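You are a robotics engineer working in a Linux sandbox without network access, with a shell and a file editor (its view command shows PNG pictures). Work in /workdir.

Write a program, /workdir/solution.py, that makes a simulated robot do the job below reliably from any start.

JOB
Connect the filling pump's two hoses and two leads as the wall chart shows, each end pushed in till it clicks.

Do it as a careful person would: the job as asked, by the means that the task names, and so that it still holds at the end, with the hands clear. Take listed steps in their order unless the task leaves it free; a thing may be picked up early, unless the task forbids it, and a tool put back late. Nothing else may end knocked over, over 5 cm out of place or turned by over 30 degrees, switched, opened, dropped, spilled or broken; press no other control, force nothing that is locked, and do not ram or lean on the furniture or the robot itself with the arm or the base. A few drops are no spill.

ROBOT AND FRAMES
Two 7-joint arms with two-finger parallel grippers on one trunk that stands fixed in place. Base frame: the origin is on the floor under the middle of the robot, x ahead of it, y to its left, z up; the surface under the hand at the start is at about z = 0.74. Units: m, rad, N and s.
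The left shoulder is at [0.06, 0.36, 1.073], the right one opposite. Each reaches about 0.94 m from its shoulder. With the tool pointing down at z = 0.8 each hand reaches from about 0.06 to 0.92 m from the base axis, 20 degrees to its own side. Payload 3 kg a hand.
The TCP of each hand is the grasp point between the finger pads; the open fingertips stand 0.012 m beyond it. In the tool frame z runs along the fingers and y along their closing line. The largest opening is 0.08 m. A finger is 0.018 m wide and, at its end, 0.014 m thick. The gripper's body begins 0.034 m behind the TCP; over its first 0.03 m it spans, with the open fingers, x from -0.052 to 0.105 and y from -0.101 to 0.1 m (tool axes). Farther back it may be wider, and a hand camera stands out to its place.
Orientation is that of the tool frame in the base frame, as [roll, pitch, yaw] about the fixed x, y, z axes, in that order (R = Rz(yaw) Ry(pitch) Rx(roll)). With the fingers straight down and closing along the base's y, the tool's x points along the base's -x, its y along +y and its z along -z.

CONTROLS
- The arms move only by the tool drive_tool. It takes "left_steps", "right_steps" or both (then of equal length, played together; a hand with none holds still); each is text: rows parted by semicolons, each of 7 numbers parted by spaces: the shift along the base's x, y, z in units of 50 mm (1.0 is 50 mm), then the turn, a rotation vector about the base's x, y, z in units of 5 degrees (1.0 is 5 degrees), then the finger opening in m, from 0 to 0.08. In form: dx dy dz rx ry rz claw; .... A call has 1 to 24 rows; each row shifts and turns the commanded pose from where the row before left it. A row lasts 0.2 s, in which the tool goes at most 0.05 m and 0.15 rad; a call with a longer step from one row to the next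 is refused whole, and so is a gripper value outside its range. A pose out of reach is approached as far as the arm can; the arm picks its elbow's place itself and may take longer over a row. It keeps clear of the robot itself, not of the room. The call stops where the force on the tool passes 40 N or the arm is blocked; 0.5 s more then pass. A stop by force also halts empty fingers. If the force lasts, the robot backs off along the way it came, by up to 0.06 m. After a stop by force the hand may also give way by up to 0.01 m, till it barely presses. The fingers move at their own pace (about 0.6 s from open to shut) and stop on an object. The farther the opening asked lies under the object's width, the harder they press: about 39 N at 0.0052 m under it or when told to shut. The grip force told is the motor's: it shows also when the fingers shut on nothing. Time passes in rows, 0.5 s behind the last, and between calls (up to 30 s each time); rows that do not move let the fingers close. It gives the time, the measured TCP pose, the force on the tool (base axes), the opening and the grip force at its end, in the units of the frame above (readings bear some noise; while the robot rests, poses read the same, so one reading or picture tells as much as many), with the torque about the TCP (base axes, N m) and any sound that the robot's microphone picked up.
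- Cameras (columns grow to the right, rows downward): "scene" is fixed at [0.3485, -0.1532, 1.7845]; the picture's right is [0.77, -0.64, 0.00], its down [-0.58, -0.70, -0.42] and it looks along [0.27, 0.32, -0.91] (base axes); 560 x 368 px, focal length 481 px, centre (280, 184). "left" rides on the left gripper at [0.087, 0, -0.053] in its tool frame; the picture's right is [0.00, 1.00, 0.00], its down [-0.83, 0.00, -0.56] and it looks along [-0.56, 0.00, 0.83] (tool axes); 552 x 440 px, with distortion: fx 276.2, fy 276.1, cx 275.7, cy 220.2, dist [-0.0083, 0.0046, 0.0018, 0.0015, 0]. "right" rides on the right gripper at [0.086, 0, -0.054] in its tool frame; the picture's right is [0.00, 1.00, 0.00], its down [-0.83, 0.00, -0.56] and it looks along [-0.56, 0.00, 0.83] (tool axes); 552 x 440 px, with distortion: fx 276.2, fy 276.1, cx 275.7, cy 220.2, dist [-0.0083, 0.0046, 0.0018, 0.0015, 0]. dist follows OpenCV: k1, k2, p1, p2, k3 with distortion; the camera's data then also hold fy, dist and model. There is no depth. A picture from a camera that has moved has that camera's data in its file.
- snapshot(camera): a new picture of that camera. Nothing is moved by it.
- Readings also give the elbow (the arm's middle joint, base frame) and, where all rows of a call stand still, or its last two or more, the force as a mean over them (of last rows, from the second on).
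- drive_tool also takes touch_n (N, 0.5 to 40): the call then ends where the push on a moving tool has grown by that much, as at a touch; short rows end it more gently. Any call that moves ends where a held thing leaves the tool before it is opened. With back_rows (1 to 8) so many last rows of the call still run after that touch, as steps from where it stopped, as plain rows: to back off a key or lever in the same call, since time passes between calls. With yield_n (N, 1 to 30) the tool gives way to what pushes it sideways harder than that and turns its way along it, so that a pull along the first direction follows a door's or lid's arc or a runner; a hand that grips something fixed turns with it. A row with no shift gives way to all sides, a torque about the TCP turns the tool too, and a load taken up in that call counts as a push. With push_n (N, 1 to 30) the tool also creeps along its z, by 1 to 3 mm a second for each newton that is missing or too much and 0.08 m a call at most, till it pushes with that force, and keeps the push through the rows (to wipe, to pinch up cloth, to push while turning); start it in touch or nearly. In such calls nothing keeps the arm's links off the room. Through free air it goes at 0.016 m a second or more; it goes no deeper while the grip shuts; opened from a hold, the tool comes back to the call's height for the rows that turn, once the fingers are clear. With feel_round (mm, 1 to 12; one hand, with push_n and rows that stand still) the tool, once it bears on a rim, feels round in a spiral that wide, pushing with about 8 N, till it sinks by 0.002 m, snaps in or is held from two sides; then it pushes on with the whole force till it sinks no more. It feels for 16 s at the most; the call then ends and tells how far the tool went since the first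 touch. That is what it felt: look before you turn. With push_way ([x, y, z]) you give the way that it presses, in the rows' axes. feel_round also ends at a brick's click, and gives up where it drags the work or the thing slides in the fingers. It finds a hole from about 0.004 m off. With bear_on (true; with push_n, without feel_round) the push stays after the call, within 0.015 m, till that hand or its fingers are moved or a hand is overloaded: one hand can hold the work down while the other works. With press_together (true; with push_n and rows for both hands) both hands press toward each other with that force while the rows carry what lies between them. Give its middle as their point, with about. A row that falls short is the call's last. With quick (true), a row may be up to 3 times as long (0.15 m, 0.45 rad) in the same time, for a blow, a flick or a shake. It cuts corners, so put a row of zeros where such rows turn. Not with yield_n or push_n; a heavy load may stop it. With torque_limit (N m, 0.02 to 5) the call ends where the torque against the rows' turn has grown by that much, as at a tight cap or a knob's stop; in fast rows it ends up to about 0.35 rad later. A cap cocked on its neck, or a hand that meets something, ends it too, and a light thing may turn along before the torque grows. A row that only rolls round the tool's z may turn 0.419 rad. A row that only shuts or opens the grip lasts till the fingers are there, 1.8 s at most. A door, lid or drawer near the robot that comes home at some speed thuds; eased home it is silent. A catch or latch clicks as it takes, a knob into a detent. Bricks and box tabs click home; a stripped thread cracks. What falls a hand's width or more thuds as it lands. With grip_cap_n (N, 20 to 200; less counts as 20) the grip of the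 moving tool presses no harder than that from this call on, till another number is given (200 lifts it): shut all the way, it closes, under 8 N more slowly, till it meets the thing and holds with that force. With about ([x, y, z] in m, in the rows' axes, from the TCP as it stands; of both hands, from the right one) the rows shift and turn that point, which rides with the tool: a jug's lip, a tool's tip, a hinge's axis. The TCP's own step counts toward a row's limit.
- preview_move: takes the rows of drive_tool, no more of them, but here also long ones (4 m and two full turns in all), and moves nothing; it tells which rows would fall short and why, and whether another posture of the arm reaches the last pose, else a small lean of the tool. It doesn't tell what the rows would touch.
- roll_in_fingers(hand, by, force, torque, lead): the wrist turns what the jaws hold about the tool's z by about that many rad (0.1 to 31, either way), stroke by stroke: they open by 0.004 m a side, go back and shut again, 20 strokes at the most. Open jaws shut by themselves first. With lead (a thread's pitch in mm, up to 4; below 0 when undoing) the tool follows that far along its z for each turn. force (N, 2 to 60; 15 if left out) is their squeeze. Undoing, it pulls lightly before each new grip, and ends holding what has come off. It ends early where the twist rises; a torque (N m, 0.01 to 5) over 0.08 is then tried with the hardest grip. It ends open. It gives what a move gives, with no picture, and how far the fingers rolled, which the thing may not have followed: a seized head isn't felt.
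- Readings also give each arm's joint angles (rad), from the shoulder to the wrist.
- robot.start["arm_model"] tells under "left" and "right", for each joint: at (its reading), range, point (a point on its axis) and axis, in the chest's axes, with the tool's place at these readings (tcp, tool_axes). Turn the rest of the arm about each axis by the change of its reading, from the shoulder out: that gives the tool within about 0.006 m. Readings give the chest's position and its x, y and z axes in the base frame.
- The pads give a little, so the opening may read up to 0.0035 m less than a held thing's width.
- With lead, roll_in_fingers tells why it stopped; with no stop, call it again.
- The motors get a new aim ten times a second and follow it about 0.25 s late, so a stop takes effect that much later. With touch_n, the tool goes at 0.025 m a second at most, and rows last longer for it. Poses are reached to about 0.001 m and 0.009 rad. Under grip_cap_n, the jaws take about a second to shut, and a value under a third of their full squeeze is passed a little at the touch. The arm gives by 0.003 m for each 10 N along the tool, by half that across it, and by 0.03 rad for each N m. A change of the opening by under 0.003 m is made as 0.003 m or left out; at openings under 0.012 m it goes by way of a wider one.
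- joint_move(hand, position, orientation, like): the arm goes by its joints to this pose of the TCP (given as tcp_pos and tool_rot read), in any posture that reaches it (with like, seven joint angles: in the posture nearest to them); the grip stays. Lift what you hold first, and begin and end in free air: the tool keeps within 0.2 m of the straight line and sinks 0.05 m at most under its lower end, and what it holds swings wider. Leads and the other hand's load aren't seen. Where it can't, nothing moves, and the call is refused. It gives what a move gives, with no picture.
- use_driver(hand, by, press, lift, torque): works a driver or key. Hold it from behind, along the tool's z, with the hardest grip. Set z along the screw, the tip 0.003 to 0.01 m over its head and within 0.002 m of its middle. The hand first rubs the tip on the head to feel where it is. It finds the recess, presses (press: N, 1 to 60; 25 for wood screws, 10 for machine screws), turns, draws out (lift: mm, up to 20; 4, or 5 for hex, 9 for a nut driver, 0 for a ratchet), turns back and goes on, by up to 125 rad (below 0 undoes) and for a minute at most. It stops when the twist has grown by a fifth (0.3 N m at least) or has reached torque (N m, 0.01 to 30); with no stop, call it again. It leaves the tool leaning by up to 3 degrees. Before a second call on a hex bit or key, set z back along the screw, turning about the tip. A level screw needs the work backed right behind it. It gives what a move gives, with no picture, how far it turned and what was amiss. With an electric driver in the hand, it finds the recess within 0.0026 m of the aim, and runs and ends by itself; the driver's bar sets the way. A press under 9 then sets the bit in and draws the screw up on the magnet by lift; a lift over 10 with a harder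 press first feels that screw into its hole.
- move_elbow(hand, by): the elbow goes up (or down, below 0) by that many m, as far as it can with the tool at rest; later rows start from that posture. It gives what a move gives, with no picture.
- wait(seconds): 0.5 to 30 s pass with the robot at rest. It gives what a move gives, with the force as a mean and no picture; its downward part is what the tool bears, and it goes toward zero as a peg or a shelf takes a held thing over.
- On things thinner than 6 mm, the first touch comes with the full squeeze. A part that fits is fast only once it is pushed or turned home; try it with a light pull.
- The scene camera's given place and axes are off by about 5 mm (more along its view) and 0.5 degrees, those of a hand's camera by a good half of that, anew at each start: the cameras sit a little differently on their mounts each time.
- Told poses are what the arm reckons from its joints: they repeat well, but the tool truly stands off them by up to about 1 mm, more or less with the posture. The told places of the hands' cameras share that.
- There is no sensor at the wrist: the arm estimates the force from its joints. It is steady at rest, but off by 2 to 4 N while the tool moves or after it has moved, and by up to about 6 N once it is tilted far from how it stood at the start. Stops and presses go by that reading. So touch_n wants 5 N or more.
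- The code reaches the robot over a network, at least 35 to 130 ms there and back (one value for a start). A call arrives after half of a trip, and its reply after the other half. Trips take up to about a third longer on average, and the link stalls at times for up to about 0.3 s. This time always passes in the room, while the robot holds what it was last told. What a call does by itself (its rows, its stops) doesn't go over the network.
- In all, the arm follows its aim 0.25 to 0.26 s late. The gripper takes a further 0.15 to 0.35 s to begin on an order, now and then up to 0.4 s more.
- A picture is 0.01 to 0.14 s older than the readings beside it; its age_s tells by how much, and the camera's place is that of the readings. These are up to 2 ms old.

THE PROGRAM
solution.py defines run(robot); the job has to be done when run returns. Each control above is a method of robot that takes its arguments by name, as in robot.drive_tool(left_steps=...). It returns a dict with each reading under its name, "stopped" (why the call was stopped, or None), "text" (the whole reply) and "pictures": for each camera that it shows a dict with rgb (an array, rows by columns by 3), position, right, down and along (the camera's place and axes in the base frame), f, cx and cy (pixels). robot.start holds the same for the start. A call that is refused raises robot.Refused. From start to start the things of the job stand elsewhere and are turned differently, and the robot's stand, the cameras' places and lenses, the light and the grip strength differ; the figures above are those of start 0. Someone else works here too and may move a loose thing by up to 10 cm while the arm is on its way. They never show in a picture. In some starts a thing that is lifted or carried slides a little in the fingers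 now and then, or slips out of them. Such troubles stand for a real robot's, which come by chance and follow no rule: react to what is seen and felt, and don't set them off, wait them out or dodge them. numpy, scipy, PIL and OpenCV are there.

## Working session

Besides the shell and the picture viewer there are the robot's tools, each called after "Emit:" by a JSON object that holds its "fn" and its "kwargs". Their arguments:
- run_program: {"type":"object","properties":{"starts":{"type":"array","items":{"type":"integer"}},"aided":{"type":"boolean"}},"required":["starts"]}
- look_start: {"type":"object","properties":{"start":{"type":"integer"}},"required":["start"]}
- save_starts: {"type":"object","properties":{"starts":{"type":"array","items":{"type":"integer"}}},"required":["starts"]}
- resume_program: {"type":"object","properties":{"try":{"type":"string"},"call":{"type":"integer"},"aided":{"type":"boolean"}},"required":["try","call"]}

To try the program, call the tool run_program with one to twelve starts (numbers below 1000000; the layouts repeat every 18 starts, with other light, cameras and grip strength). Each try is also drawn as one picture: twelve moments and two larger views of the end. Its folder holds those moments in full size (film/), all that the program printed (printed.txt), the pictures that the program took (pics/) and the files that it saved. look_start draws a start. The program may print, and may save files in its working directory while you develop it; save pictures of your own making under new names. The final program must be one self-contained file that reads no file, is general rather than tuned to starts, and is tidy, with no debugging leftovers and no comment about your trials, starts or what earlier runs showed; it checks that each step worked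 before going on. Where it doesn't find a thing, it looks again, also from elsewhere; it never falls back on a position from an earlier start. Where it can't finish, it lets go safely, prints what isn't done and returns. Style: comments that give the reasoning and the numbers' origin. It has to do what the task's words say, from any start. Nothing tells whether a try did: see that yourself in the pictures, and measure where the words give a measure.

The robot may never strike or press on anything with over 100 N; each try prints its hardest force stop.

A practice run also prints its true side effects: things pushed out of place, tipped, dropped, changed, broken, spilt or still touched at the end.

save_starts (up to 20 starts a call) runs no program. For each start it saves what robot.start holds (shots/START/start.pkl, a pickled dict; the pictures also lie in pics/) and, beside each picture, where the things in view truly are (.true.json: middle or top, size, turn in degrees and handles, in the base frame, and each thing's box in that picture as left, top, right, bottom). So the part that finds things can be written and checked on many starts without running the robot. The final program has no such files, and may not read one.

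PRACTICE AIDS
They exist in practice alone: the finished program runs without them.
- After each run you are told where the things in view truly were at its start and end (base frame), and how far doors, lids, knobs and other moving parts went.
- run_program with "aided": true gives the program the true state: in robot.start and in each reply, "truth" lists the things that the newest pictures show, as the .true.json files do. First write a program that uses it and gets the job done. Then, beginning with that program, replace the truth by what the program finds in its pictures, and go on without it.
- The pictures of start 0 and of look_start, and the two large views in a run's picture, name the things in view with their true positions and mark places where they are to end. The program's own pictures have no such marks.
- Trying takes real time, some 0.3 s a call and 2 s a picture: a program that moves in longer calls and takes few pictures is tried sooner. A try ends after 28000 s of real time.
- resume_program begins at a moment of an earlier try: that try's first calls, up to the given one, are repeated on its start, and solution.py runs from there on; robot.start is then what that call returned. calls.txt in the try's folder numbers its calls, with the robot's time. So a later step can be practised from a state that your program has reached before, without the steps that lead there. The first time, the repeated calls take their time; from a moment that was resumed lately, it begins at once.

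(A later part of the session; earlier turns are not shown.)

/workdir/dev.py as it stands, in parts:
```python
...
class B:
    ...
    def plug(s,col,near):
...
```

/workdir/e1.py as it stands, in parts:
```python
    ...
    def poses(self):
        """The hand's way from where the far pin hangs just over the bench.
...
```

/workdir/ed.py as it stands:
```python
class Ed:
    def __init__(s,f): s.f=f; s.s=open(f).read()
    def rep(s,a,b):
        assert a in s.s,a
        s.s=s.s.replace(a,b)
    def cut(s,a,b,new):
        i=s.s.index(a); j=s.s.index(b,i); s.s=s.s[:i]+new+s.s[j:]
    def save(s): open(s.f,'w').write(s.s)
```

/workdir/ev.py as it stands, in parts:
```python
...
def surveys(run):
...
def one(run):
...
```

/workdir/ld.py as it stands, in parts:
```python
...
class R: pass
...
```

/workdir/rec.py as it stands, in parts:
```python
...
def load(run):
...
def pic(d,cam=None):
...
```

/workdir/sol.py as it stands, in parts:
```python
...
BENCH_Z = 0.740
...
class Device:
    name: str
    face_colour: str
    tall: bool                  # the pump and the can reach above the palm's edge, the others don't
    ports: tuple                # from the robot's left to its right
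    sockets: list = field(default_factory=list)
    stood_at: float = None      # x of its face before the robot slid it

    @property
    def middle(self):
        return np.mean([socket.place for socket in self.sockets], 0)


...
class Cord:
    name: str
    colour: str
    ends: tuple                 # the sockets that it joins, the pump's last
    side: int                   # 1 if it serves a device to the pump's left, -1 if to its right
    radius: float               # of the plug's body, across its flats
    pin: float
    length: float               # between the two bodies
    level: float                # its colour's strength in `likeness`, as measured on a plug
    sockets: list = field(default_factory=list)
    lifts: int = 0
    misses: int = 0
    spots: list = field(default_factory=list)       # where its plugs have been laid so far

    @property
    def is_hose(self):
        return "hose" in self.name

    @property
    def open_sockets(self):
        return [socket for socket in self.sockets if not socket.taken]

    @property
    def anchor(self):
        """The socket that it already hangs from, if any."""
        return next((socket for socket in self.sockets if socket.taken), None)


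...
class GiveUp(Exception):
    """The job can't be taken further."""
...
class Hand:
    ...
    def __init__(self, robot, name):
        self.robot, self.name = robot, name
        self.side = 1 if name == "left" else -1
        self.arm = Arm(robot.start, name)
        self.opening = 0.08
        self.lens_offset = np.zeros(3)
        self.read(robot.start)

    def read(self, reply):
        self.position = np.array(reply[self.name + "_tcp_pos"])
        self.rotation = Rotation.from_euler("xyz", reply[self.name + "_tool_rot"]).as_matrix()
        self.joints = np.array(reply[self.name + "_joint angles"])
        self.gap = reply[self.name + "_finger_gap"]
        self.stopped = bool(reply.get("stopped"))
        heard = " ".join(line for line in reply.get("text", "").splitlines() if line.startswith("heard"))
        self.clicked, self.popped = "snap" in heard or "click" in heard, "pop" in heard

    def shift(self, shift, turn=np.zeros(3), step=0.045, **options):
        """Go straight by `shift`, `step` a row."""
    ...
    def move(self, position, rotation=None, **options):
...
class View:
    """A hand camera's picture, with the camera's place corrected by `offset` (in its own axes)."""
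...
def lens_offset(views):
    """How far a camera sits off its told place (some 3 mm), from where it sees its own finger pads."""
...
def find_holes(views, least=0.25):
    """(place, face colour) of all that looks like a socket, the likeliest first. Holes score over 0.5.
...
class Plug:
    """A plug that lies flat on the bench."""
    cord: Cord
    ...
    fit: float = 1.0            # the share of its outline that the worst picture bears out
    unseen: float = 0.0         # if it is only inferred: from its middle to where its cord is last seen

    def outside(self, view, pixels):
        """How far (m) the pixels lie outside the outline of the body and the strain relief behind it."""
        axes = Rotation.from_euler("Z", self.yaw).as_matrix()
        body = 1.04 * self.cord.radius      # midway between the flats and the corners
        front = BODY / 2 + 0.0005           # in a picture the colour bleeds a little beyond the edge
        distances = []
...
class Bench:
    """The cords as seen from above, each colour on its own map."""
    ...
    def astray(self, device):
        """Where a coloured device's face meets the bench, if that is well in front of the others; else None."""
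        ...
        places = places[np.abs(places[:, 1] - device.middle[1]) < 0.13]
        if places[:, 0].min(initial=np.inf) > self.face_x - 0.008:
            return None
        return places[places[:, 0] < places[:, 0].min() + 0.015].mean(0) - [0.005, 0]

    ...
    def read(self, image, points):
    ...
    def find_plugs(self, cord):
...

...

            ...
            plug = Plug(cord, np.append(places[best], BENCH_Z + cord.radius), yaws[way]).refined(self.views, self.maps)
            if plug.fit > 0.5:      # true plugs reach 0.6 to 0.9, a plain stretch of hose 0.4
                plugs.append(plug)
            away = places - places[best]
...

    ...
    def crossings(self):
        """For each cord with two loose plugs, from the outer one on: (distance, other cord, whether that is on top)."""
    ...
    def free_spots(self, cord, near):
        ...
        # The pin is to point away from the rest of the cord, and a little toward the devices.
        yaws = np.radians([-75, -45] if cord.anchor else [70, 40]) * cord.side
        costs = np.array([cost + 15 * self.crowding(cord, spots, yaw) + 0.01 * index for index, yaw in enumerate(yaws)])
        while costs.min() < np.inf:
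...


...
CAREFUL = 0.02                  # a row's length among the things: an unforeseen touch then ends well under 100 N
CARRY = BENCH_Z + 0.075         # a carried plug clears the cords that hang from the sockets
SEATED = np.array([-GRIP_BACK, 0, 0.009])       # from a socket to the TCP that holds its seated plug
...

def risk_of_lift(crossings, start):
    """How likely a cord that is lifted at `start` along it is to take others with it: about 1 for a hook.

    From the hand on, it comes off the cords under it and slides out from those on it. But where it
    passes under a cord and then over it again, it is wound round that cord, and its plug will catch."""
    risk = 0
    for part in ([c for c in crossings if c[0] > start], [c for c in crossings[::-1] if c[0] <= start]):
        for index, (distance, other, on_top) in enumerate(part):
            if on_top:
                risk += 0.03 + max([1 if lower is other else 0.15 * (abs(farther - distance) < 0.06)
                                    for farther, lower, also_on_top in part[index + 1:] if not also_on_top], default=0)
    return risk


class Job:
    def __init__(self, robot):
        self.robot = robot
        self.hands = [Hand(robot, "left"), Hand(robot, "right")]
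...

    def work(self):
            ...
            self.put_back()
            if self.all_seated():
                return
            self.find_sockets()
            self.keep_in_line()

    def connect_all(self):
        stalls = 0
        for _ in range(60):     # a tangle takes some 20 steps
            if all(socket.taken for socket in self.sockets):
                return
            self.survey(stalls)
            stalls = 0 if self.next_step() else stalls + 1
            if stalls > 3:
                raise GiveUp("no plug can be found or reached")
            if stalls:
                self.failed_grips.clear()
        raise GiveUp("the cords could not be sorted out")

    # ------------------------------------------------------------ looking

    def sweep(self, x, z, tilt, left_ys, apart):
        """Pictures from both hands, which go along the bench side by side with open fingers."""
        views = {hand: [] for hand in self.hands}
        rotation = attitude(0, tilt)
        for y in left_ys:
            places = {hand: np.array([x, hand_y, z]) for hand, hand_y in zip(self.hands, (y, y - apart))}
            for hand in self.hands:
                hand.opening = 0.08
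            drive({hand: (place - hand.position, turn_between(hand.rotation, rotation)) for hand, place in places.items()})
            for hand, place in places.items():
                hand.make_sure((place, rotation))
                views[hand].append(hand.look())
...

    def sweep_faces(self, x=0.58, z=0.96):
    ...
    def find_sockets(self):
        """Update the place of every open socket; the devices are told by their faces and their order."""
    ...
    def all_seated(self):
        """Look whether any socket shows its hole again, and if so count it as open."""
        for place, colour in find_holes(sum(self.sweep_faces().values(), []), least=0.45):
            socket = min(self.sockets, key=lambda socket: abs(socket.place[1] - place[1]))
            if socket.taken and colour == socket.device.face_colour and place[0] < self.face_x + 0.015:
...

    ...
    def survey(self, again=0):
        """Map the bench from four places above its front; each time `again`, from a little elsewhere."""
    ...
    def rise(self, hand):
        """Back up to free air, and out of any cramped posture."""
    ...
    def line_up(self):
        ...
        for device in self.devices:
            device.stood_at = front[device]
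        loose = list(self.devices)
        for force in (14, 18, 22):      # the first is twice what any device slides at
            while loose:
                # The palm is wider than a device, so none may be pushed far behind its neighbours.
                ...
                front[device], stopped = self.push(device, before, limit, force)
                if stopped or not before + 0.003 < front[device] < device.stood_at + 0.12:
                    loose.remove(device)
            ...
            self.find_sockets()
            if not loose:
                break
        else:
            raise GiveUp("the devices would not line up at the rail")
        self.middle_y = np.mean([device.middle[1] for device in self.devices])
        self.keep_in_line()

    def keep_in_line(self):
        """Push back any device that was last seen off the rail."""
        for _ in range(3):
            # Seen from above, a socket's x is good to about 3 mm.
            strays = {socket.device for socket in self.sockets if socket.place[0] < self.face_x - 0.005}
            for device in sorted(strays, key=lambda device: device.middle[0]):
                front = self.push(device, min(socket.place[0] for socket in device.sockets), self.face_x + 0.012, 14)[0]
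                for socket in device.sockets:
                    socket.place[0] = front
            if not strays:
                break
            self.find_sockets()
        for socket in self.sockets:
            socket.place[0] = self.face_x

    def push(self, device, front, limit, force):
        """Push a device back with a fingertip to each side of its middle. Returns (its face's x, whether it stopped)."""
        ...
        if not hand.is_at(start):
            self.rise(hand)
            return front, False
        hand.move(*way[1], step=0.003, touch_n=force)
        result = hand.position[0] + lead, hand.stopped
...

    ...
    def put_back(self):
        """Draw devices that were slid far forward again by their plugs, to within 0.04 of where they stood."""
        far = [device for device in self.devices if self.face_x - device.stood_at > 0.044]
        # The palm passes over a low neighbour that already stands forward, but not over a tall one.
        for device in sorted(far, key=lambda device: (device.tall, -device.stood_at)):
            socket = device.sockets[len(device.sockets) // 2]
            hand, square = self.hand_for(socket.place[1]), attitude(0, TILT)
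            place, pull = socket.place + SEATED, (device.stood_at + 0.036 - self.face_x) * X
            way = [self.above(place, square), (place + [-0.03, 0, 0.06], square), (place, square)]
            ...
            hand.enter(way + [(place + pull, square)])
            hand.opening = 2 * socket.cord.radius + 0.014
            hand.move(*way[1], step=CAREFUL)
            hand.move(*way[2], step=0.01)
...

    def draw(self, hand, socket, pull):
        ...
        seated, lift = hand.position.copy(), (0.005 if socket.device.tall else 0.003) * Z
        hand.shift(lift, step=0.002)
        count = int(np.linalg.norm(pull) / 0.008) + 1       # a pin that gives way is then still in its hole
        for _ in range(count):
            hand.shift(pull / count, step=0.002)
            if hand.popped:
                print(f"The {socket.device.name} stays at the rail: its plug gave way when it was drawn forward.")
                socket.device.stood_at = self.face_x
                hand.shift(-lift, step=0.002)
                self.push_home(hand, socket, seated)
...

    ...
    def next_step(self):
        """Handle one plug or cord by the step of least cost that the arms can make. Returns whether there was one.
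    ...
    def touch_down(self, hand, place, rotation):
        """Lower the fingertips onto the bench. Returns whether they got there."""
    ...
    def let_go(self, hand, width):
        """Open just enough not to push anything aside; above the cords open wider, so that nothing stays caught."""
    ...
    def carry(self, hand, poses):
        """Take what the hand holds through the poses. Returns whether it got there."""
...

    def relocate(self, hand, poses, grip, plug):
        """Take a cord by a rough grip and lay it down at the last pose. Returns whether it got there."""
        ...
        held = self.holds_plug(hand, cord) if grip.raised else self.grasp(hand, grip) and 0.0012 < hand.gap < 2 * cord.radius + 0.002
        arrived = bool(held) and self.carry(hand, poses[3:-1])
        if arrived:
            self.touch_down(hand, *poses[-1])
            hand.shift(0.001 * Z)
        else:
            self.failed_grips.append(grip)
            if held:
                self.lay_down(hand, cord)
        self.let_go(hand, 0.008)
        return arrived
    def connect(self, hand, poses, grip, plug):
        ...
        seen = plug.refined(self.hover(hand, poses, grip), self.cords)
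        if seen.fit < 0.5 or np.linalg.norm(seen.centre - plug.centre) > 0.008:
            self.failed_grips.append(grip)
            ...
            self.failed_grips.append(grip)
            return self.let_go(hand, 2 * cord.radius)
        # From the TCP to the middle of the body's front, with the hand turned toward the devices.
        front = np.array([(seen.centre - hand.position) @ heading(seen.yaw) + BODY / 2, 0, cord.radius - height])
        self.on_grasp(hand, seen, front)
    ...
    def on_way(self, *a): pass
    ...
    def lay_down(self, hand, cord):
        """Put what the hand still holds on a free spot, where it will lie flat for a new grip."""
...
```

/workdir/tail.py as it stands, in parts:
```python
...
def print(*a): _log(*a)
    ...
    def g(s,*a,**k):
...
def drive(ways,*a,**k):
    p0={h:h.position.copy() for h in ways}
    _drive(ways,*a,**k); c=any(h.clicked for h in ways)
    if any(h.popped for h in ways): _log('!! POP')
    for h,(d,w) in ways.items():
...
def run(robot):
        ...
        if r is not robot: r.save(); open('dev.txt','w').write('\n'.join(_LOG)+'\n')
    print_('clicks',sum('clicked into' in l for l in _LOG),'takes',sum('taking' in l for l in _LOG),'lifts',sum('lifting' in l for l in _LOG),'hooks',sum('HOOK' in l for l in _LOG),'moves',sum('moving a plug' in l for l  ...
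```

```bash
cd /workdir && python3 - <<'E'
from ed import Ed
e=Ed('/workdir/sol.py')
e.rep("> self.face_x - 0.008:\n            return None\n        return places[places","> self.face_x - 0.012:\n            return None\n        return places[places")
# plug realness
e.rep('''    unseen: float = 0.0         # if it is only inferred: from its middle to where its cord is last seen
''','''    unseen: float = 0.0         # if it is only inferred: from its middle to where its cord is last seen

    @property
    def is_real(self):
        """True plugs fit by 0.6 to 0.9, with a glint on them by 0.5; a plain stretch of hose by 0.4, of lead by 0.3."""
        return self.fit > (0.5 if self.cord.is_hose else 0.45)
''')
e.rep("            if plug.fit > 0.5:      # true plugs reach 0.6 to 0.9, a plain stretch of hose 0.4\n","            if plug.is_real:\n")
e.rep("if seen.fit < 0.5 or np.linalg","if not seen.is_real or np.linalg")
# pops
e.rep('''        self.lens_offset = np.zeros(3)
        self.read(robot.start)''','''        self.lens_offset = np.zeros(3)
        self.pops = 0           # how often a plug was heard to come out during its moves
        self.read(robot.start)''')
e.rep('''        self.clicked, self.popped = "snap" in heard or "click" in heard, "pop" in heard
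''','''        self.clicked = "snap" in heard or "click" in heard
        self.pops += "pop" in heard
''')
e.rep('''        hand.shift(lift, step=0.002)
        count''','''        pops = hand.pops
        hand.shift(lift, step=0.002)
        count''')
e.rep("            if hand.popped:\n","            if hand.pops > pops:\n")
e.rep("socket.device.stood_at = self.face_x\n","socket.device.stood_at = socket.device.middle\n")
e.rep('''            if all(socket.taken for socket in self.sockets):
                return
            self.survey(stalls)
            stalls =''','''            self.survey(stalls)
            if self.mend():
                self.survey(stalls)
            if all(socket.taken for socket in self.sockets):
                return
            stalls =''')
e.rep('''        raise GiveUp("the cords could not be sorted out")
''','''        raise GiveUp("the cords could not be sorted out")

    def mend(self):
        """A cord that is pulled taut drags a light device off the rail, or its plug comes out. Returns whether one did."""
        harm = any(hand.pops for hand in self.hands)
        for device in self.devices:
            place = None if device.tall else self.bench.astray(device)
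            if place is not None:
                print(f"The {device.name} has been dragged forward: sliding it back.")
                device.sockets[0].place[:2], harm = place, True
        if harm:
            self.all_seated()
            self.keep_in_line()
        return harm
''')
e.rep('''            if self.all_seated():
                return
            self.find_sockets()
            self.keep_in_line()
''','''            if self.all_seated():
                return
            self.keep_in_line()
''')
e.rep('''        for place, colour in find_holes(sum(self.sweep_faces().values(), []), least=0.45):
''','''        for hand in self.hands:
            hand.pops = 0
        for place, colour in find_holes(sum(self.sweep_faces().values(), []), least=0.45):
''')
e.rep('''                self.rise(hand)
                self.find_sockets()
                self.keep_in_line()''','''                self.rise(hand)
                self.keep_in_line()''')
e.rep('''        self.let_go(hand, 2 * cord.radius)
        self.find_sockets()
        self.keep_in_line()''','''        self.let_go(hand, 2 * cord.radius)
        self.keep_in_line()''')
e.cut('''    def keep_in_line(self):''','''    def push(self''','''    def keep_in_line(self):
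        """Look at the sockets, and push back any device that stands off the rail."""
        for force in PUSHES + (None,):
            self.find_sockets()
            # Seen from above, a socket's x is good to about 3 mm.
            strays = {socket.device for socket in self.sockets if socket.place[0] < self.face_x - 0.005}
            if not (strays and force):
                break
            for device in sorted(strays, key=lambda device: device.middle[0]):
                front = self.push(device, min(socket.place[0] for socket in device.sockets), self.face_x + 0.012, force)[0]
                for socket in device.sockets:
                    socket.place[0] = front
        for socket in self.sockets:
            socket.place[0] = self.face_x

''')
e.rep('''        for force in (14, 18, 22):      # the first is twice what any device slides at
''','''        for force in PUSHES:
''')
e.rep('''CARRY = BENCH_Z + 0.075 ''','''PUSHES = (14, 18, 22)           # N, on a device; the first is twice what any slides at
CARRY = BENCH_Z + 0.075 ''')
e.rep('''            self.find_sockets()
            if not loose:
                break
        else:''','''            if not loose:
                break
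            self.find_sockets()
        else:''')
e.rep("device.stood_at = front[device]","device.stood_at = device.middle")
e.rep("front[device] < device.stood_at + 0.12","front[device] < device.stood_at[0] + 0.12")
e.rep("    stood_at: float = None      # x of its face before the robot slid it","    stood_at: np.ndarray = None     # the middle of its face before the robot slid it")
e.rep('''        self.middle_y = np.mean([device.middle[1] for device in self.devices])
        self.keep_in_line()''','''        self.keep_in_line()
        self.middle_y = np.mean([device.middle[1] for device in self.devices])''')
e.cut('''        far = [device for device in self.devices if self.face_x''','''            socket = device.sockets[len''','''        offsets = {device: device.middle - device.stood_at for device in self.devices}
        pulls = {device: back - np.sqrt(max(0.036 ** 2 - aside ** 2, 0)) for device, (back, aside, _) in offsets.items()}
        far = [device for device in self.devices if pulls[device] > 0.008 and np.linalg.norm(offsets[device]) > 0.044]
        # The palm passes over a low neighbour that already stands forward, but not over a tall one.
        for device in sorted(far, key=lambda device: (device.tall, pulls[device])):
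''')
e.rep("(device.stood_at + 0.036 - self.face_x) * X","-pulls[device] * X")
e.rep("            hand.opening = 2 * socket.cord.radius + 0.014\n","            hand.opening = 0.03 if device.tall else 0.045       # after a drag, a low one's place is less sure\n")
# direction for a cord that hangs from the pump
e.rep('''        yaws = np.radians([-75, -45] if cord.anchor else [70, 40]) * cord.side
''','''        yaws = np.radians([70, 40] if cord.anchor is not cord.sockets[0] else [-75, -45]) * cord.side
''')
e.cut('''def risk_of_lift''','''class Job:''','''def risk_of_lift(crossings, start):
    """How likely a cord that is lifted at `start` along it is to take others with it: about 1 for a hook.

    From the hand on, it comes off the cords under it and slides out from those on it. But where it
    passes under a cord and then over it again, it is wound round that cord, and its plug will catch.
    And close to the hand it is stiff enough to raise a cord, which, if plugged in, pulls on the devices."""
    risk = 0
    for part in ([c for c in crossings if c[0] > start], [c for c in crossings[::-1] if c[0] <= start]):
        for index, (distance, other, on_top) in enumerate(part):
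            if on_top:
                risk += 0.03 + max([1 if lower is other else 0.15 * (abs(farther - distance) < 0.06)
                                    for farther, lower, also_on_top in part[index + 1:] if not also_on_top], default=0)
                risk += (1.5 if other.anchor else 0.2) * np.clip((0.09 - abs(distance - start)) / 0.05, 0, 1)
    return risk


''')
e.save()
t=Ed('/workdir/tail.py')
t.rep("    p0={h:h.position.copy() for h in ways}","    p0={h:h.position.copy() for h in ways}; n0=sum(h.pops for h in ways)")
t.rep("if any(h.popped for h in ways)","if sum(h.pops for h in ways)>n0")
t.save()
E
grep -n "popped\|stood_at" sol.py; cat show.sh; cat > t39.py <<'E'
# which step would be chosen at a logged survey
from ev import *
run=sys.argv[1]; ns=[int(a) for a in sys.argv[2:]]
for n,j,V,T in surveys('runs/'+run):
    if n in ns:
        j.bench=Bench(V,j.cords,j.face_x,j.middle_y)
        Job.relocate=lambda s,h,p,g,pl:(print('  reloc',h.name,pl.cord.colour,pl.centre,'behind',g.behind,'skew',round(np.degrees(g.skew)),'to',p[-1][0]),True)[1]
        Job.connect=lambda s,h,p,g,pl:print('  connect',h.name,pl.cord.colour,pl.centre)
        print(n,{c.colour:[(round(d,2),o.colour,u) for d,o,u in v] for c,v in j.bench.crossings().items() if v}); j.next_step()
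    if n>=max(ns): break
E
python3 t39.py 024_start55 4 13
```

```text
42:    stood_at: np.ndarray = None     # the middle of its face before the robot slid it
997:            device.stood_at = device.middle
1008:                if stopped or not before + 0.003 < front[device] < device.stood_at[0] + 0.12:
1066:        offsets = {device: device.middle - device.stood_at for device in self.devices}
1097:                socket.device.stood_at = socket.device.middle
# usage: show.sh run  -> condensed log
awk '/survey [0-9]/{printf "\n[%s] ",$3; next} /plan plug/{sub(/.*plan plug/,"");printf "%s; ",$0; next} /moving a plug/{printf "MOVE %s(%s) ",$2,$1; next} /lifting it/{printf "LIFT %s(%s) ",$2,$1; next} /taking a plug/{printf "TAKE %s %s(%s) ",$2,$NF,$1; next} /  grip /{sub(/.*yaw/,"gy");sub(/height/,"h");sub(/ z [0-9.]*/,"");sub(/behind /,"b");printf "%s; ",$0; next} /grasp /{sub(/.*tilt /,"");next} / aim /{printf "aim(t%s) ",$NF; next} /push (9|24)/{printf "p%s:%s%s ",$3,$6,($10=="True"?"CLICK":""); next} / rock /{printf "rock:%s%s ",$6,($8=="True"?"CLICK":""); next} /clicked/{next} / way hand/{next} / push /{printf "push %s %s; ",$(NF-1),$NF; next} {printf "%s ",$0}' runs/$1/dev.txt | tr -s ' '; echo
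4 {'black': [(np.float64(0.29), 'yellow', True)]}
black lead: lifting it clear of the others
  reloc left black [0.626 0.304 0.746] behind 0.063 skew 0 to [0.512 0.389 0.753]
13 {'red': [(np.float64(0.08), 'yellow', True), (np.float64(0.14), 'yellow', True), (np.float64(0.25), 'blue', True), (np.float64(0.38), 'black', True), (np.float64(0.49), 'blue', True)]}
black lead: moving a plug to a free spot
  reloc left black [0.603 0.167 0.746] behind 0.0 skew 0 to [0.517 0.157 0.753]
```

```bash
cd /workdir && cat ex.py | head -40; cat mk.sh; cat > shim.py <<'E'
# python3 shim.py RUN SURVEY : builds solution.py that goes on from just before that survey of a logged run
from ev import *
run,want=sys.argv[1],int(sys.argv[2])
log=rec.load('runs/'+run)
for n,j,V,T in surveys('runs/'+run):
    if n==want: break
r=R(); r.start=log[0][2]; j0=Job(r)
j0.face_views=sum([[View(rec.pic(d,h.name),h.lens_offset) for d in [d for n,k,d in log[1:] if h.name in d['pictures']][:4]] for h in j.hands],[]); j0.find_sockets()
call=[int(l.split()[0]) for l in open(f'runs/{run}/dev.txt') if re.match(r' *\d+ survey %d$'%want,l)][0]
st=dict(model=log[0][2]['arm_model'],off=[h.lens_offset.tolist() for h in j.hands],fx=float(j.face_x),my=float(j.middle_y),pl=[s.place.tolist() for s in j.sockets],tk=[s.taken for s in j.sockets],stood=[d.middle.tolist() for d in j0.devices])
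open('solution.py','w').write(open('sol.py').read()+open('tail.py').read()+'''
_ST=%r
def _cal(s):
    for h,o in zip(s.hands,_ST['off']): h.lens_offset=np.array(o)
    s.face_views=None
def _lu(s):
    s.face_x,s.middle_y=_ST['fx'],_ST['my']
    for k,p,t in zip(s.sockets,_ST['pl'],_ST['tk']): k.place=np.array(p); k.taken=t
    for d,p in zip(s.devices,_ST['stood']): d.stood_at=np.array(p)
Job.calibrate=_cal; Job.line_up=_lu
_run0=run
def run(robot):
    robot.start.setdefault('arm_model',_ST['model']); _run0(robot)
'''%st)
print('resume at call',call-7)
E
python3 shim.py 024_start55 5; python3 calls.py 024_start55 190 204 | cut -c1-100
```

```text
import numpy as np
def mk(robot,h):
    class H: pass
    s=H(); s.r=robot.start; s.o=0
    def go(d,n=1,rot=(0,0,0),**k):
        row=' '.join('%.5f'%v for v in (*(np.array(d)/1000/n/.05),*(np.array(rot)/5/n),s.o))
        s.r=robot.drive_tool(**{h+'_steps':';'.join([row]*n)},**k)
        print(d,k,'->',np.round(np.array(s.r[h+'_tcp_pos'])*1e3,1),'F',np.round(s.r[h+'_ft_force'],1),'gap %.1f'%(s.r[h+'_finger_gap']*1e3),bool(s.r['stopped']),[l for l in s.r['text'].splitlines() if l.startswith('heard')])
    def tr(name):
        r=robot.snapshot(camera=h); p=np.array(s.r[h+'_tcp_pos'])
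        for t in r['truth']:
            if any(n in t['name'] for n in name) and np.linalg.norm(np.array(t['centre'])-p)<.2: print('    ',t['name'],t['centre'],t.get('tilt'))
    s.go=go; s.tr=tr; return s
cd /workdir; cat sol.py tail.py > solution.py; python3 -c "import solution"
resume at call 195
190 drive l [511. 112. 755.] [-180.    8.   90.] F [-1.  0.  2.] gap 17.7  
191 drive l [512. 113. 764.] [-180.    8.   90.] F [0. 0. 2.] gap 17.7  
192 drive l [512. 113. 764.] [-180.    8.   90.] F [0. 0. 1.] gap 44.7  
193 drive l [512. 112. 814.] [-180.    8.   90.] F [-1.  0.  0.] gap 44.7  
194 drive l [ 512.  113. 1010.] [-180.    8.   90.] F [-1. -0.  2.] gap 44.7  
195 joint l [ 512.  112. 1010.] [-180.    0.  180.] F [-0.  0.  2.] gap 44.7  
196 drive l [ 481.  212. 1030.] [180.   6. 180.] F [-1. -0.  1.] gap 79.7  
199 drive l [ 481.  413. 1030.] [-180.    6. -180.] F [-0.  0.  3.] gap 79.7  
202 drive r [ 359. -520. 1059.] [ 179.    0. -180.] F [-0.  1.  1.] gap 80.1  
203 joint l [ 534.  410. 1010.] [-180.   30.  -61.] F [1. 1. 1.] gap 79.7  
```

Emit:
{"fn": "resume_program", "kwargs": {"try": "024_start55", "call": 195, "aided": true}}

```text
start 55: the program ran to its end; ended at 4828 s after 4141 calls; force stops 25, the hardest at 59 N; side effects: pump body tipped; pump switch tipped; suction hose a on the floor; suction hose b on the floor; pump body was pushed out of place; picture: runs/025_start55/film.png
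truly, at the start (base frame, m): blue hose middle [0.457, 0.138, 0.744]; blue coupling middle [0.448, 0.421, 0.748], turned -161.0 degrees; blue coupling middle [0.468, -0.145, 0.748], turned -119.0 degrees; red hose middle [0.576, 0.187, 0.744]; red coupling middle [0.631, 0.465, 0.748], turned -150.0 degrees; red coupling middle [0.521, -0.091, 0.748], turned -36.0 degrees; black lead middle [0.61, 0.149, 0.744]; black plug middle [0.631, 0.336, 0.746], turned 67.0 degrees; black plug middle [0.594, -0.04, 0.746], turned 170.0 degrees; yellow lead middle [0.617, 0.056, 0.744]; yellow plug middle [0.62, 0.247, 0.746], turned -15.0 degrees; yellow plug middle [0.605, -0.134, 0.746], turned 166.0 degrees; yellow switch box middle [0.745, -0.097, 0.787], turned -105.0 degrees; nozzle stand middle [0.731, -0.23, 0.853], turned -90.0 degrees
truly, at the end (base frame, m): blue hose middle [0.392, 0.436, 0.005]; red hose middle [0.464, -0.004, 0.744]; red coupling middle [0.57, -0.255, 0.748], turned 11.0 degrees; black lead middle [0.532, 0.269, 0.758]; black plug middle [0.712, 0.31, 0.79], turned -129.0 degrees; black plug middle [0.377, 0.218, 0.702], turned 78.0 degrees; yellow lead middle [0.68, -0.152, 0.825]; yellow plug middle [0.54, -0.158, 0.746], turned 59.0 degrees; yellow plug middle [0.771, -0.146, 0.858], turned 116.0 degrees; tester spray middle [0.376, -0.702, 0.779], turned -90.0 degrees; yellow cloth middle [0.529, -0.498, 0.758], its own corners [[0.487, -0.56, 0.743], [0.463, -0.434, 0.764], [0.56, -0.522, 0.782], [0.589, -0.623, 0.742]], 27% lying open; white tester jar middle [0.496, -0.732, 0.766], turned -90.0 degrees; teal balm jar middle [0.531, 0.756, 0.757], turned 170.0 degrees
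truly, parts that move: light switch rocker turns from -7 (shut) to 7 (open) degrees: 7 at the start, 7 to 7 on the way, 7 at the end
clicks 1 takes 33 lifts 13 hooks 12 moves 14 rocks 0 aims 3 odd 27 cpu 490 ['4140 Stopped: the cords could not be sorted out', '4142 Not done: the blue hose is not in can OUTLET.']
```

```bash
cd /workdir && head -60 runs/025_start55/dev.txt | grep -v " aim \|way hand" | cut -c1-200; python3 mont.py v/d.png 3 0.6 runs/025_start55/bench0[1-6].jpg
```

```text
   7 survey 1
   7 X blu:uyel
   7 black lead: taking a plug to 12 V unit DC
  19    grip l [527.7 417.1 754.9] yaw 116 tilt 30 open 27 behind 0.0 height 15.9 z 756.1 gap 12.1
  20    grasp l yaw 116 fit 0.79 front [27.4  0.  -9.9] gap 12.1 err along/side/z [ 1.1 -1.  -1. ] tilt 90 z 7 -> 90 z 7
  30       push 9 to face -33.6 stopped False click False gap 12.1
  36       push 9 to face -36.3 stopped True click False gap 12.1
  42       push 9 to face -34.1 stopped True click False gap 12.1
  43       push 24 to face -27.0 stopped False click True gap 12.1
  43 black lead: clicked into 12 V unit DC
  53 survey 2
  53 X blu:uyel | red:ubla
  53 black lead: taking a plug to pump POWER
  65    grip l [506.8  63.  754.9] yaw -75 tilt 30 open 27 behind 0.0 height 15.8 z 756.1 gap 12.1
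  66    grasp l yaw -75 fit 0.68 front [26.3  0.  -9.8] gap 12.1 err along/side/z [ 1.7  0.8 -1. ] tilt 90 z 7 -> 90 z 7
  70       !! move left short [-18.    1.6  24.4] at [648.  192.1 802.2] stopped True
 124 survey 3
 124 X blu:uyel | red:ubla
 124 black lead: taking a plug to pump POWER
 136    grip r [512.8 194.3 754.9] yaw -30 tilt 30 open 27 behind 0.0 height 15.9 z 756.1 gap 12.2
 137    grasp r yaw -30 fit 0.72 front [26.6  0.  -9.9] gap 12.2 err along/side/z [ 1.  -0.6 -1. ] tilt 90 z 7 -> 90 z 7
 141       !! move right short [-21.6  -0.8  26.2] at [644.1 189.7 804.1] stopped True
 195 survey 4
 195 X blu:uyel | red:ubla
 195 black lead: taking a plug to pump POWER
 207    grip r [505.2 178.3 754.9] yaw -37 tilt 30 open 27 behind 0.0 height 16.2 z 756.4 gap 12.2
 208    grasp r yaw -37 fit 0.66 front [ 27.7   0.  -10.2] gap 12.2 err along/side/z [ 1.2 -0.4 -1. ] tilt 90 z 7 -> 90 z 7
 212       !! move right short [-8.4  3.  10.4] at [656.1 193.5 788.6] stopped True
 266 survey 5
 266 X blu:uyel | red:ubla
 266 blue hose: lifting it clear of the others
 266    plan plug [448.6 411.7] yaw 92 fit 0.92 raised 0.0  to [482.2 391.7]
 278    grip l [448.6 411.7 753.1] yaw 92 tilt 8 open 30 behind 0.0 height 14.2 z 754.7 gap 16.0
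 282 HOOK [('yellow plug', 0.118)]
 284 HOOK [('yellow plug', 0.118)]
 286 HOOK [('yellow plug', 0.118)]
 303 survey 6
 303 X blu:uyel | red:ubla
 303 blue hose: lifting it clear of the others
 303    plan plug [482.5 391.6] yaw 90 fit 0.91 raised 0.0  to [462.2 391.7]
 315    grip l [482.5 391.6 753.1] yaw 90 tilt 8 open 30 behind 0.0 height 14.4 z 754.8 gap 16.0
 319 HOOK [('yellow plug', 0.118)]
 321 HOOK [('yellow plug', 0.118)]
 323 HOOK [('yellow plug', 0.118)]
 340 survey 7
 340 X red:ubla
 340 red hose: lifting it clear of the others
 340    plan plug [630.4 456.4] yaw 79 fit 0.89 raised 0.0  to [462.2 346.7]
 352    grip l [630.4 456.4 754.7] yaw -56 tilt 26 open 58 behind 0.0 height 15.5 z 756.0 gap 30.8
 364 survey 8
 364 X red:ubla
```

View /workdir/v/d.png

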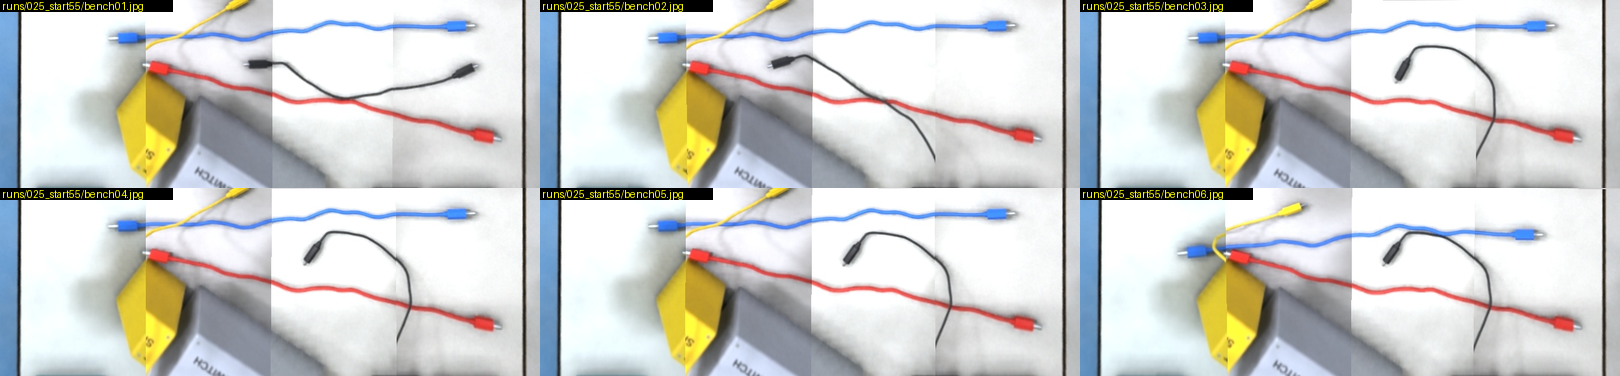

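```bash
cd /workdir && cat > t40.py <<'E'
import rec,re,glob,numpy as np,pickle
np.set_printoptions(precision=1,suppress=True,linewidth=200)
rows=[]
for run in sorted(glob.glob('runs/024*')+glob.glob('runs/015*')):
    log=pickle.load(open(run+'/log.pkl','rb')); L=open(run+'/dev.txt').read().splitlines()
    for l in L:
        if 'lifting it' not in l: continue
        c=int(l.split()[0]); out=[]
        for i in range(c,min(c+26,len(log))):
            n,k,d=log[i]
            if n!='drive_tool' or 'refused' in d: continue
            h='left' if 'left_steps' in k else 'right'
            if d[h+'_finger_gap']<.0175 and i>c+10: out.append((round(d[h+'_tcp_pos'][2]-.74,2),d[h+'_ft_force']))
        if len(out)>3: rows.append((run[5:],c,out))
for r,c,o in rows[-24:]: print(r,c,' '.join('%.2f:%s'%(z,np.array(f)) for z,f in o[1:5]))
d=np.array([[o[k][1][2] for k in(1,2,3)] for r,c,o in rows]); print(np.percentile(d[:,2]-d[:,1],[0,5,50,95,100]))
E
python3 t40.py; python3 - <<'E'
import pickle
log=pickle.load(open('/workdir/runs/024_start55/log.pkl','rb'))
print(log[181][2]['text'][:1500])
E
```

```text
015_start58 1438 0.06:[-1.  -1.5 -2.6] 0.54:[-1.9 -0.9 -3. ] 0.57:[-1.4 -1.2 -2.4] 0.57:[-2.7 -2.  -1.7]
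015_start60 90 0.06:[0.4 0.  0.7] 0.44:[-0.4  1.1  0. ] 0.44:[-1.7  0.6 -0.7] 0.36:[-1.7  1.  -0.8]
015_start60 223 0.06:[-0.5  0.4 -1.3] 0.44:[ 2.2  1.2 -1.7] 0.44:[ 0.2 -1.2 -0.4] 0.36:[1.  1.  1.7]
015_start60 259 0.06:[ 0.3  0.7 -0.1] 0.44:[-0.4  1.4 -0.9] 0.44:[-0.4 -0.3  0.6] 0.36:[-0.9  1.2 -1.2]
015_start60 520 0.06:[ 0.7  0.4 -1.9] 0.55:[-0.3  1.5 -0.7] 0.62:[-1.5  0.3 -0.6] 0.62:[-0.5  0.5  0.8]
015_start61 191 0.06:[-1.3  0.2 -1.6] 0.44:[-0.7  1.1 -0.4] 0.44:[ 0.5  2.2 -1. ] 0.36:[1.  0.3 0.8]
015_start61 319 0.06:[-0.4  1.1 -2. ] 0.55:[-0.3  0.1  0. ] 0.62:[ 0.2  0.3 -0.7] 0.62:[ 0.   0.3 -0.5]
015_start61 436 0.62:[-0.8  0.1 -2.7] 0.62:[1.2 0.4 0.3] 0.54:[0.1 0.1 0.4] 0.18:[ 0.3 -0.3  1. ]
024_start55 64 0.06:[ 0.1 -0.9  0.3] 0.44:[-0.3  0.2  0.1] 0.44:[-0.2  0.6  1.3] 0.36:[0.2 0.7 1.2]
024_start55 167 0.06:[-0.3  1.4  0.7] 0.41:[-0.7  0.1  1.6] 0.41:[ 0.8 -0.3  2.3] 0.33:[-0.2  1.9  2.4]
024_start55 812 0.06:[-0.6  1.3  1.2] 0.55:[0.4 1.7 0.4] 0.62:[-0.4  2.2  1.1] 0.62:[-1.4  1.4  1.2]
024_start56 62 0.06:[-0.5  0.  -0.8] 0.44:[-1.  -0.7  1.9] 0.44:[-0.7  1.4  1.4] 0.36:[-1.5  2.3  1.1]
024_start56 189 0.06:[ 1.  -0.5 -0.4] 0.44:[-0.1  0.3 -0.3] 0.44:[ 0.  -0.1  0.7] 0.36:[-0.9  0.5  0. ]
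024_start56 318 0.06:[-0.2  2.3 -1.4] 0.55:[0.9 0.9 1.1] 0.59:[ 0.6  1.3 -1. ] 0.59:[-1.5  0.4 -0.3]
024_start56 423 0.06:[-0.4  1.4 -0.5] 0.55:[-1.4  2.3 -0.3] 0.62:[-0.7  1.5 -1.7] 0.62:[0.4 2.6 0.7]
024_start58 165 0.06:[-0.2  0.1 -2.5] 0.44:[ 0.6  0.9 -1.7] 0.44:[-0.3  1.4 -0.8] 0.36:[-0.2 -1.2  1.3]
024_start58 356 0.06:[-1.2  1.2 -2.9] 0.45:[-1.  -0.3 -2.8] 0.45:[-0.2  1.1 -2.2] 0.37:[-1.  -0.2  0.6]
024_start60 90 0.06:[-0.7  0.8  0.1] 0.44:[ 0.  -0.4 -1.3] 0.44:[-0.6  1.6  0. ] 0.36:[-1.1  0.8  0. ]
024_start60 300 0.06:[-0.1  0.3 -1. ] 0.44:[-0.2  0.8 -1.4] 0.44:[0.2 1.1 0.3] 0.44:[-1.1  1.2  0.2]
024_start60 409 0.06:[-0.6 -0.8 -1.2] 0.52:[-1.6  2.1 -0.5] 0.62:[-1.6  0.9 -2.5] 0.62:[-0.7  0.6 -1.7]
024_start60 541 0.06:[ 0.2  0.8 -1.6] 0.55:[-0.6  0.9 -2.6] 0.62:[-1.3  0.6 -2.5] 0.62:[ 0.   1.2 -1. ]
024_start62 126 0.06:[-1.4  2.4  1.1] 0.44:[-0.3  2.7  1.4] 0.44:[-0.6  1.7  1.1] 0.36:[-0.1  2.4  2.2]
024_start62 300 0.06:[-1.8  5.   0.8] 0.55:[1.1 3.7 1.4] 0.62:[-0.8  4.3  1.9] 0.62:[-1.6  3.2  1.8]
024_start62 403 0.06:[-1.5  2.   2.2] 0.52:[-1.4  2.   0.2] 0.62:[-0.1  2.6  1.5] 0.62:[-0.5  1.1  1.8]
[-2.1 -1.9  0.5  2.5  3. ]
taken
```

```bash
cd /workdir && python3 - <<'E'
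from ed import Ed
e=Ed('/workdir/sol.py')
e.rep('''        arrived = bool(held) and self.carry(hand, poses[3:-1])
        if arrived:
            self.touch_down(hand, *poses[-1])
            hand.shift(0.001 * Z)
        else:
            self.failed_grips.append(grip)
            if held:
                self.lay_down(hand, cord)
''','''        free = bool(held) and self.comes_free(hand, cord, *poses[2:5])
        arrived = free and self.carry(hand, poses[5:-1])
        if arrived:
            self.touch_down(hand, *poses[-1])
            hand.shift(0.001 * Z)
        else:
            self.failed_grips.append(grip)
            if free:
                self.lay_down(hand, cord)
''')
e.rep('''    def relocate(self''','''    def comes_free(self, hand, cord, low, up, away):
        """Raise a cord through the poses. If it snags on one that is plugged in, it is put back and False returned."""
        hand.move(*up, step=CAREFUL)
        if any(socket.taken for socket in self.sockets) and away[0][2] > up[0][2]:
            # A light device rears up at about 5 N. The reading may drift as much, so a cord's later lifts allow more.
            hand.move(*away, touch_n=5 + cord.snags)
            if hand.stopped:
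                print(f"{cord.name}: it has snagged, putting it down again")
                cord.snags += 1
                hand.move(*up, step=0.01)
                self.touch_down(hand, *low)
                return False
            self.on_way(hand, away)
        else:
            hand.move(*away, step=0.03, smooth=True)
            self.on_way(hand, away)
        return True

    def relocate(self''')
e.rep('''    misses: int = 0
''','''    snags: int = 0
    misses: int = 0
''')
e.save()
t=Ed('/workdir/tail.py')
t.rep("'hooks',","'snags',sum('snagged' in l for l in _LOG),'drags',sum('dragged' in l for l in _LOG),'hooks',")
t.save()
E
sh mk.sh
```

```text
(no output)
```

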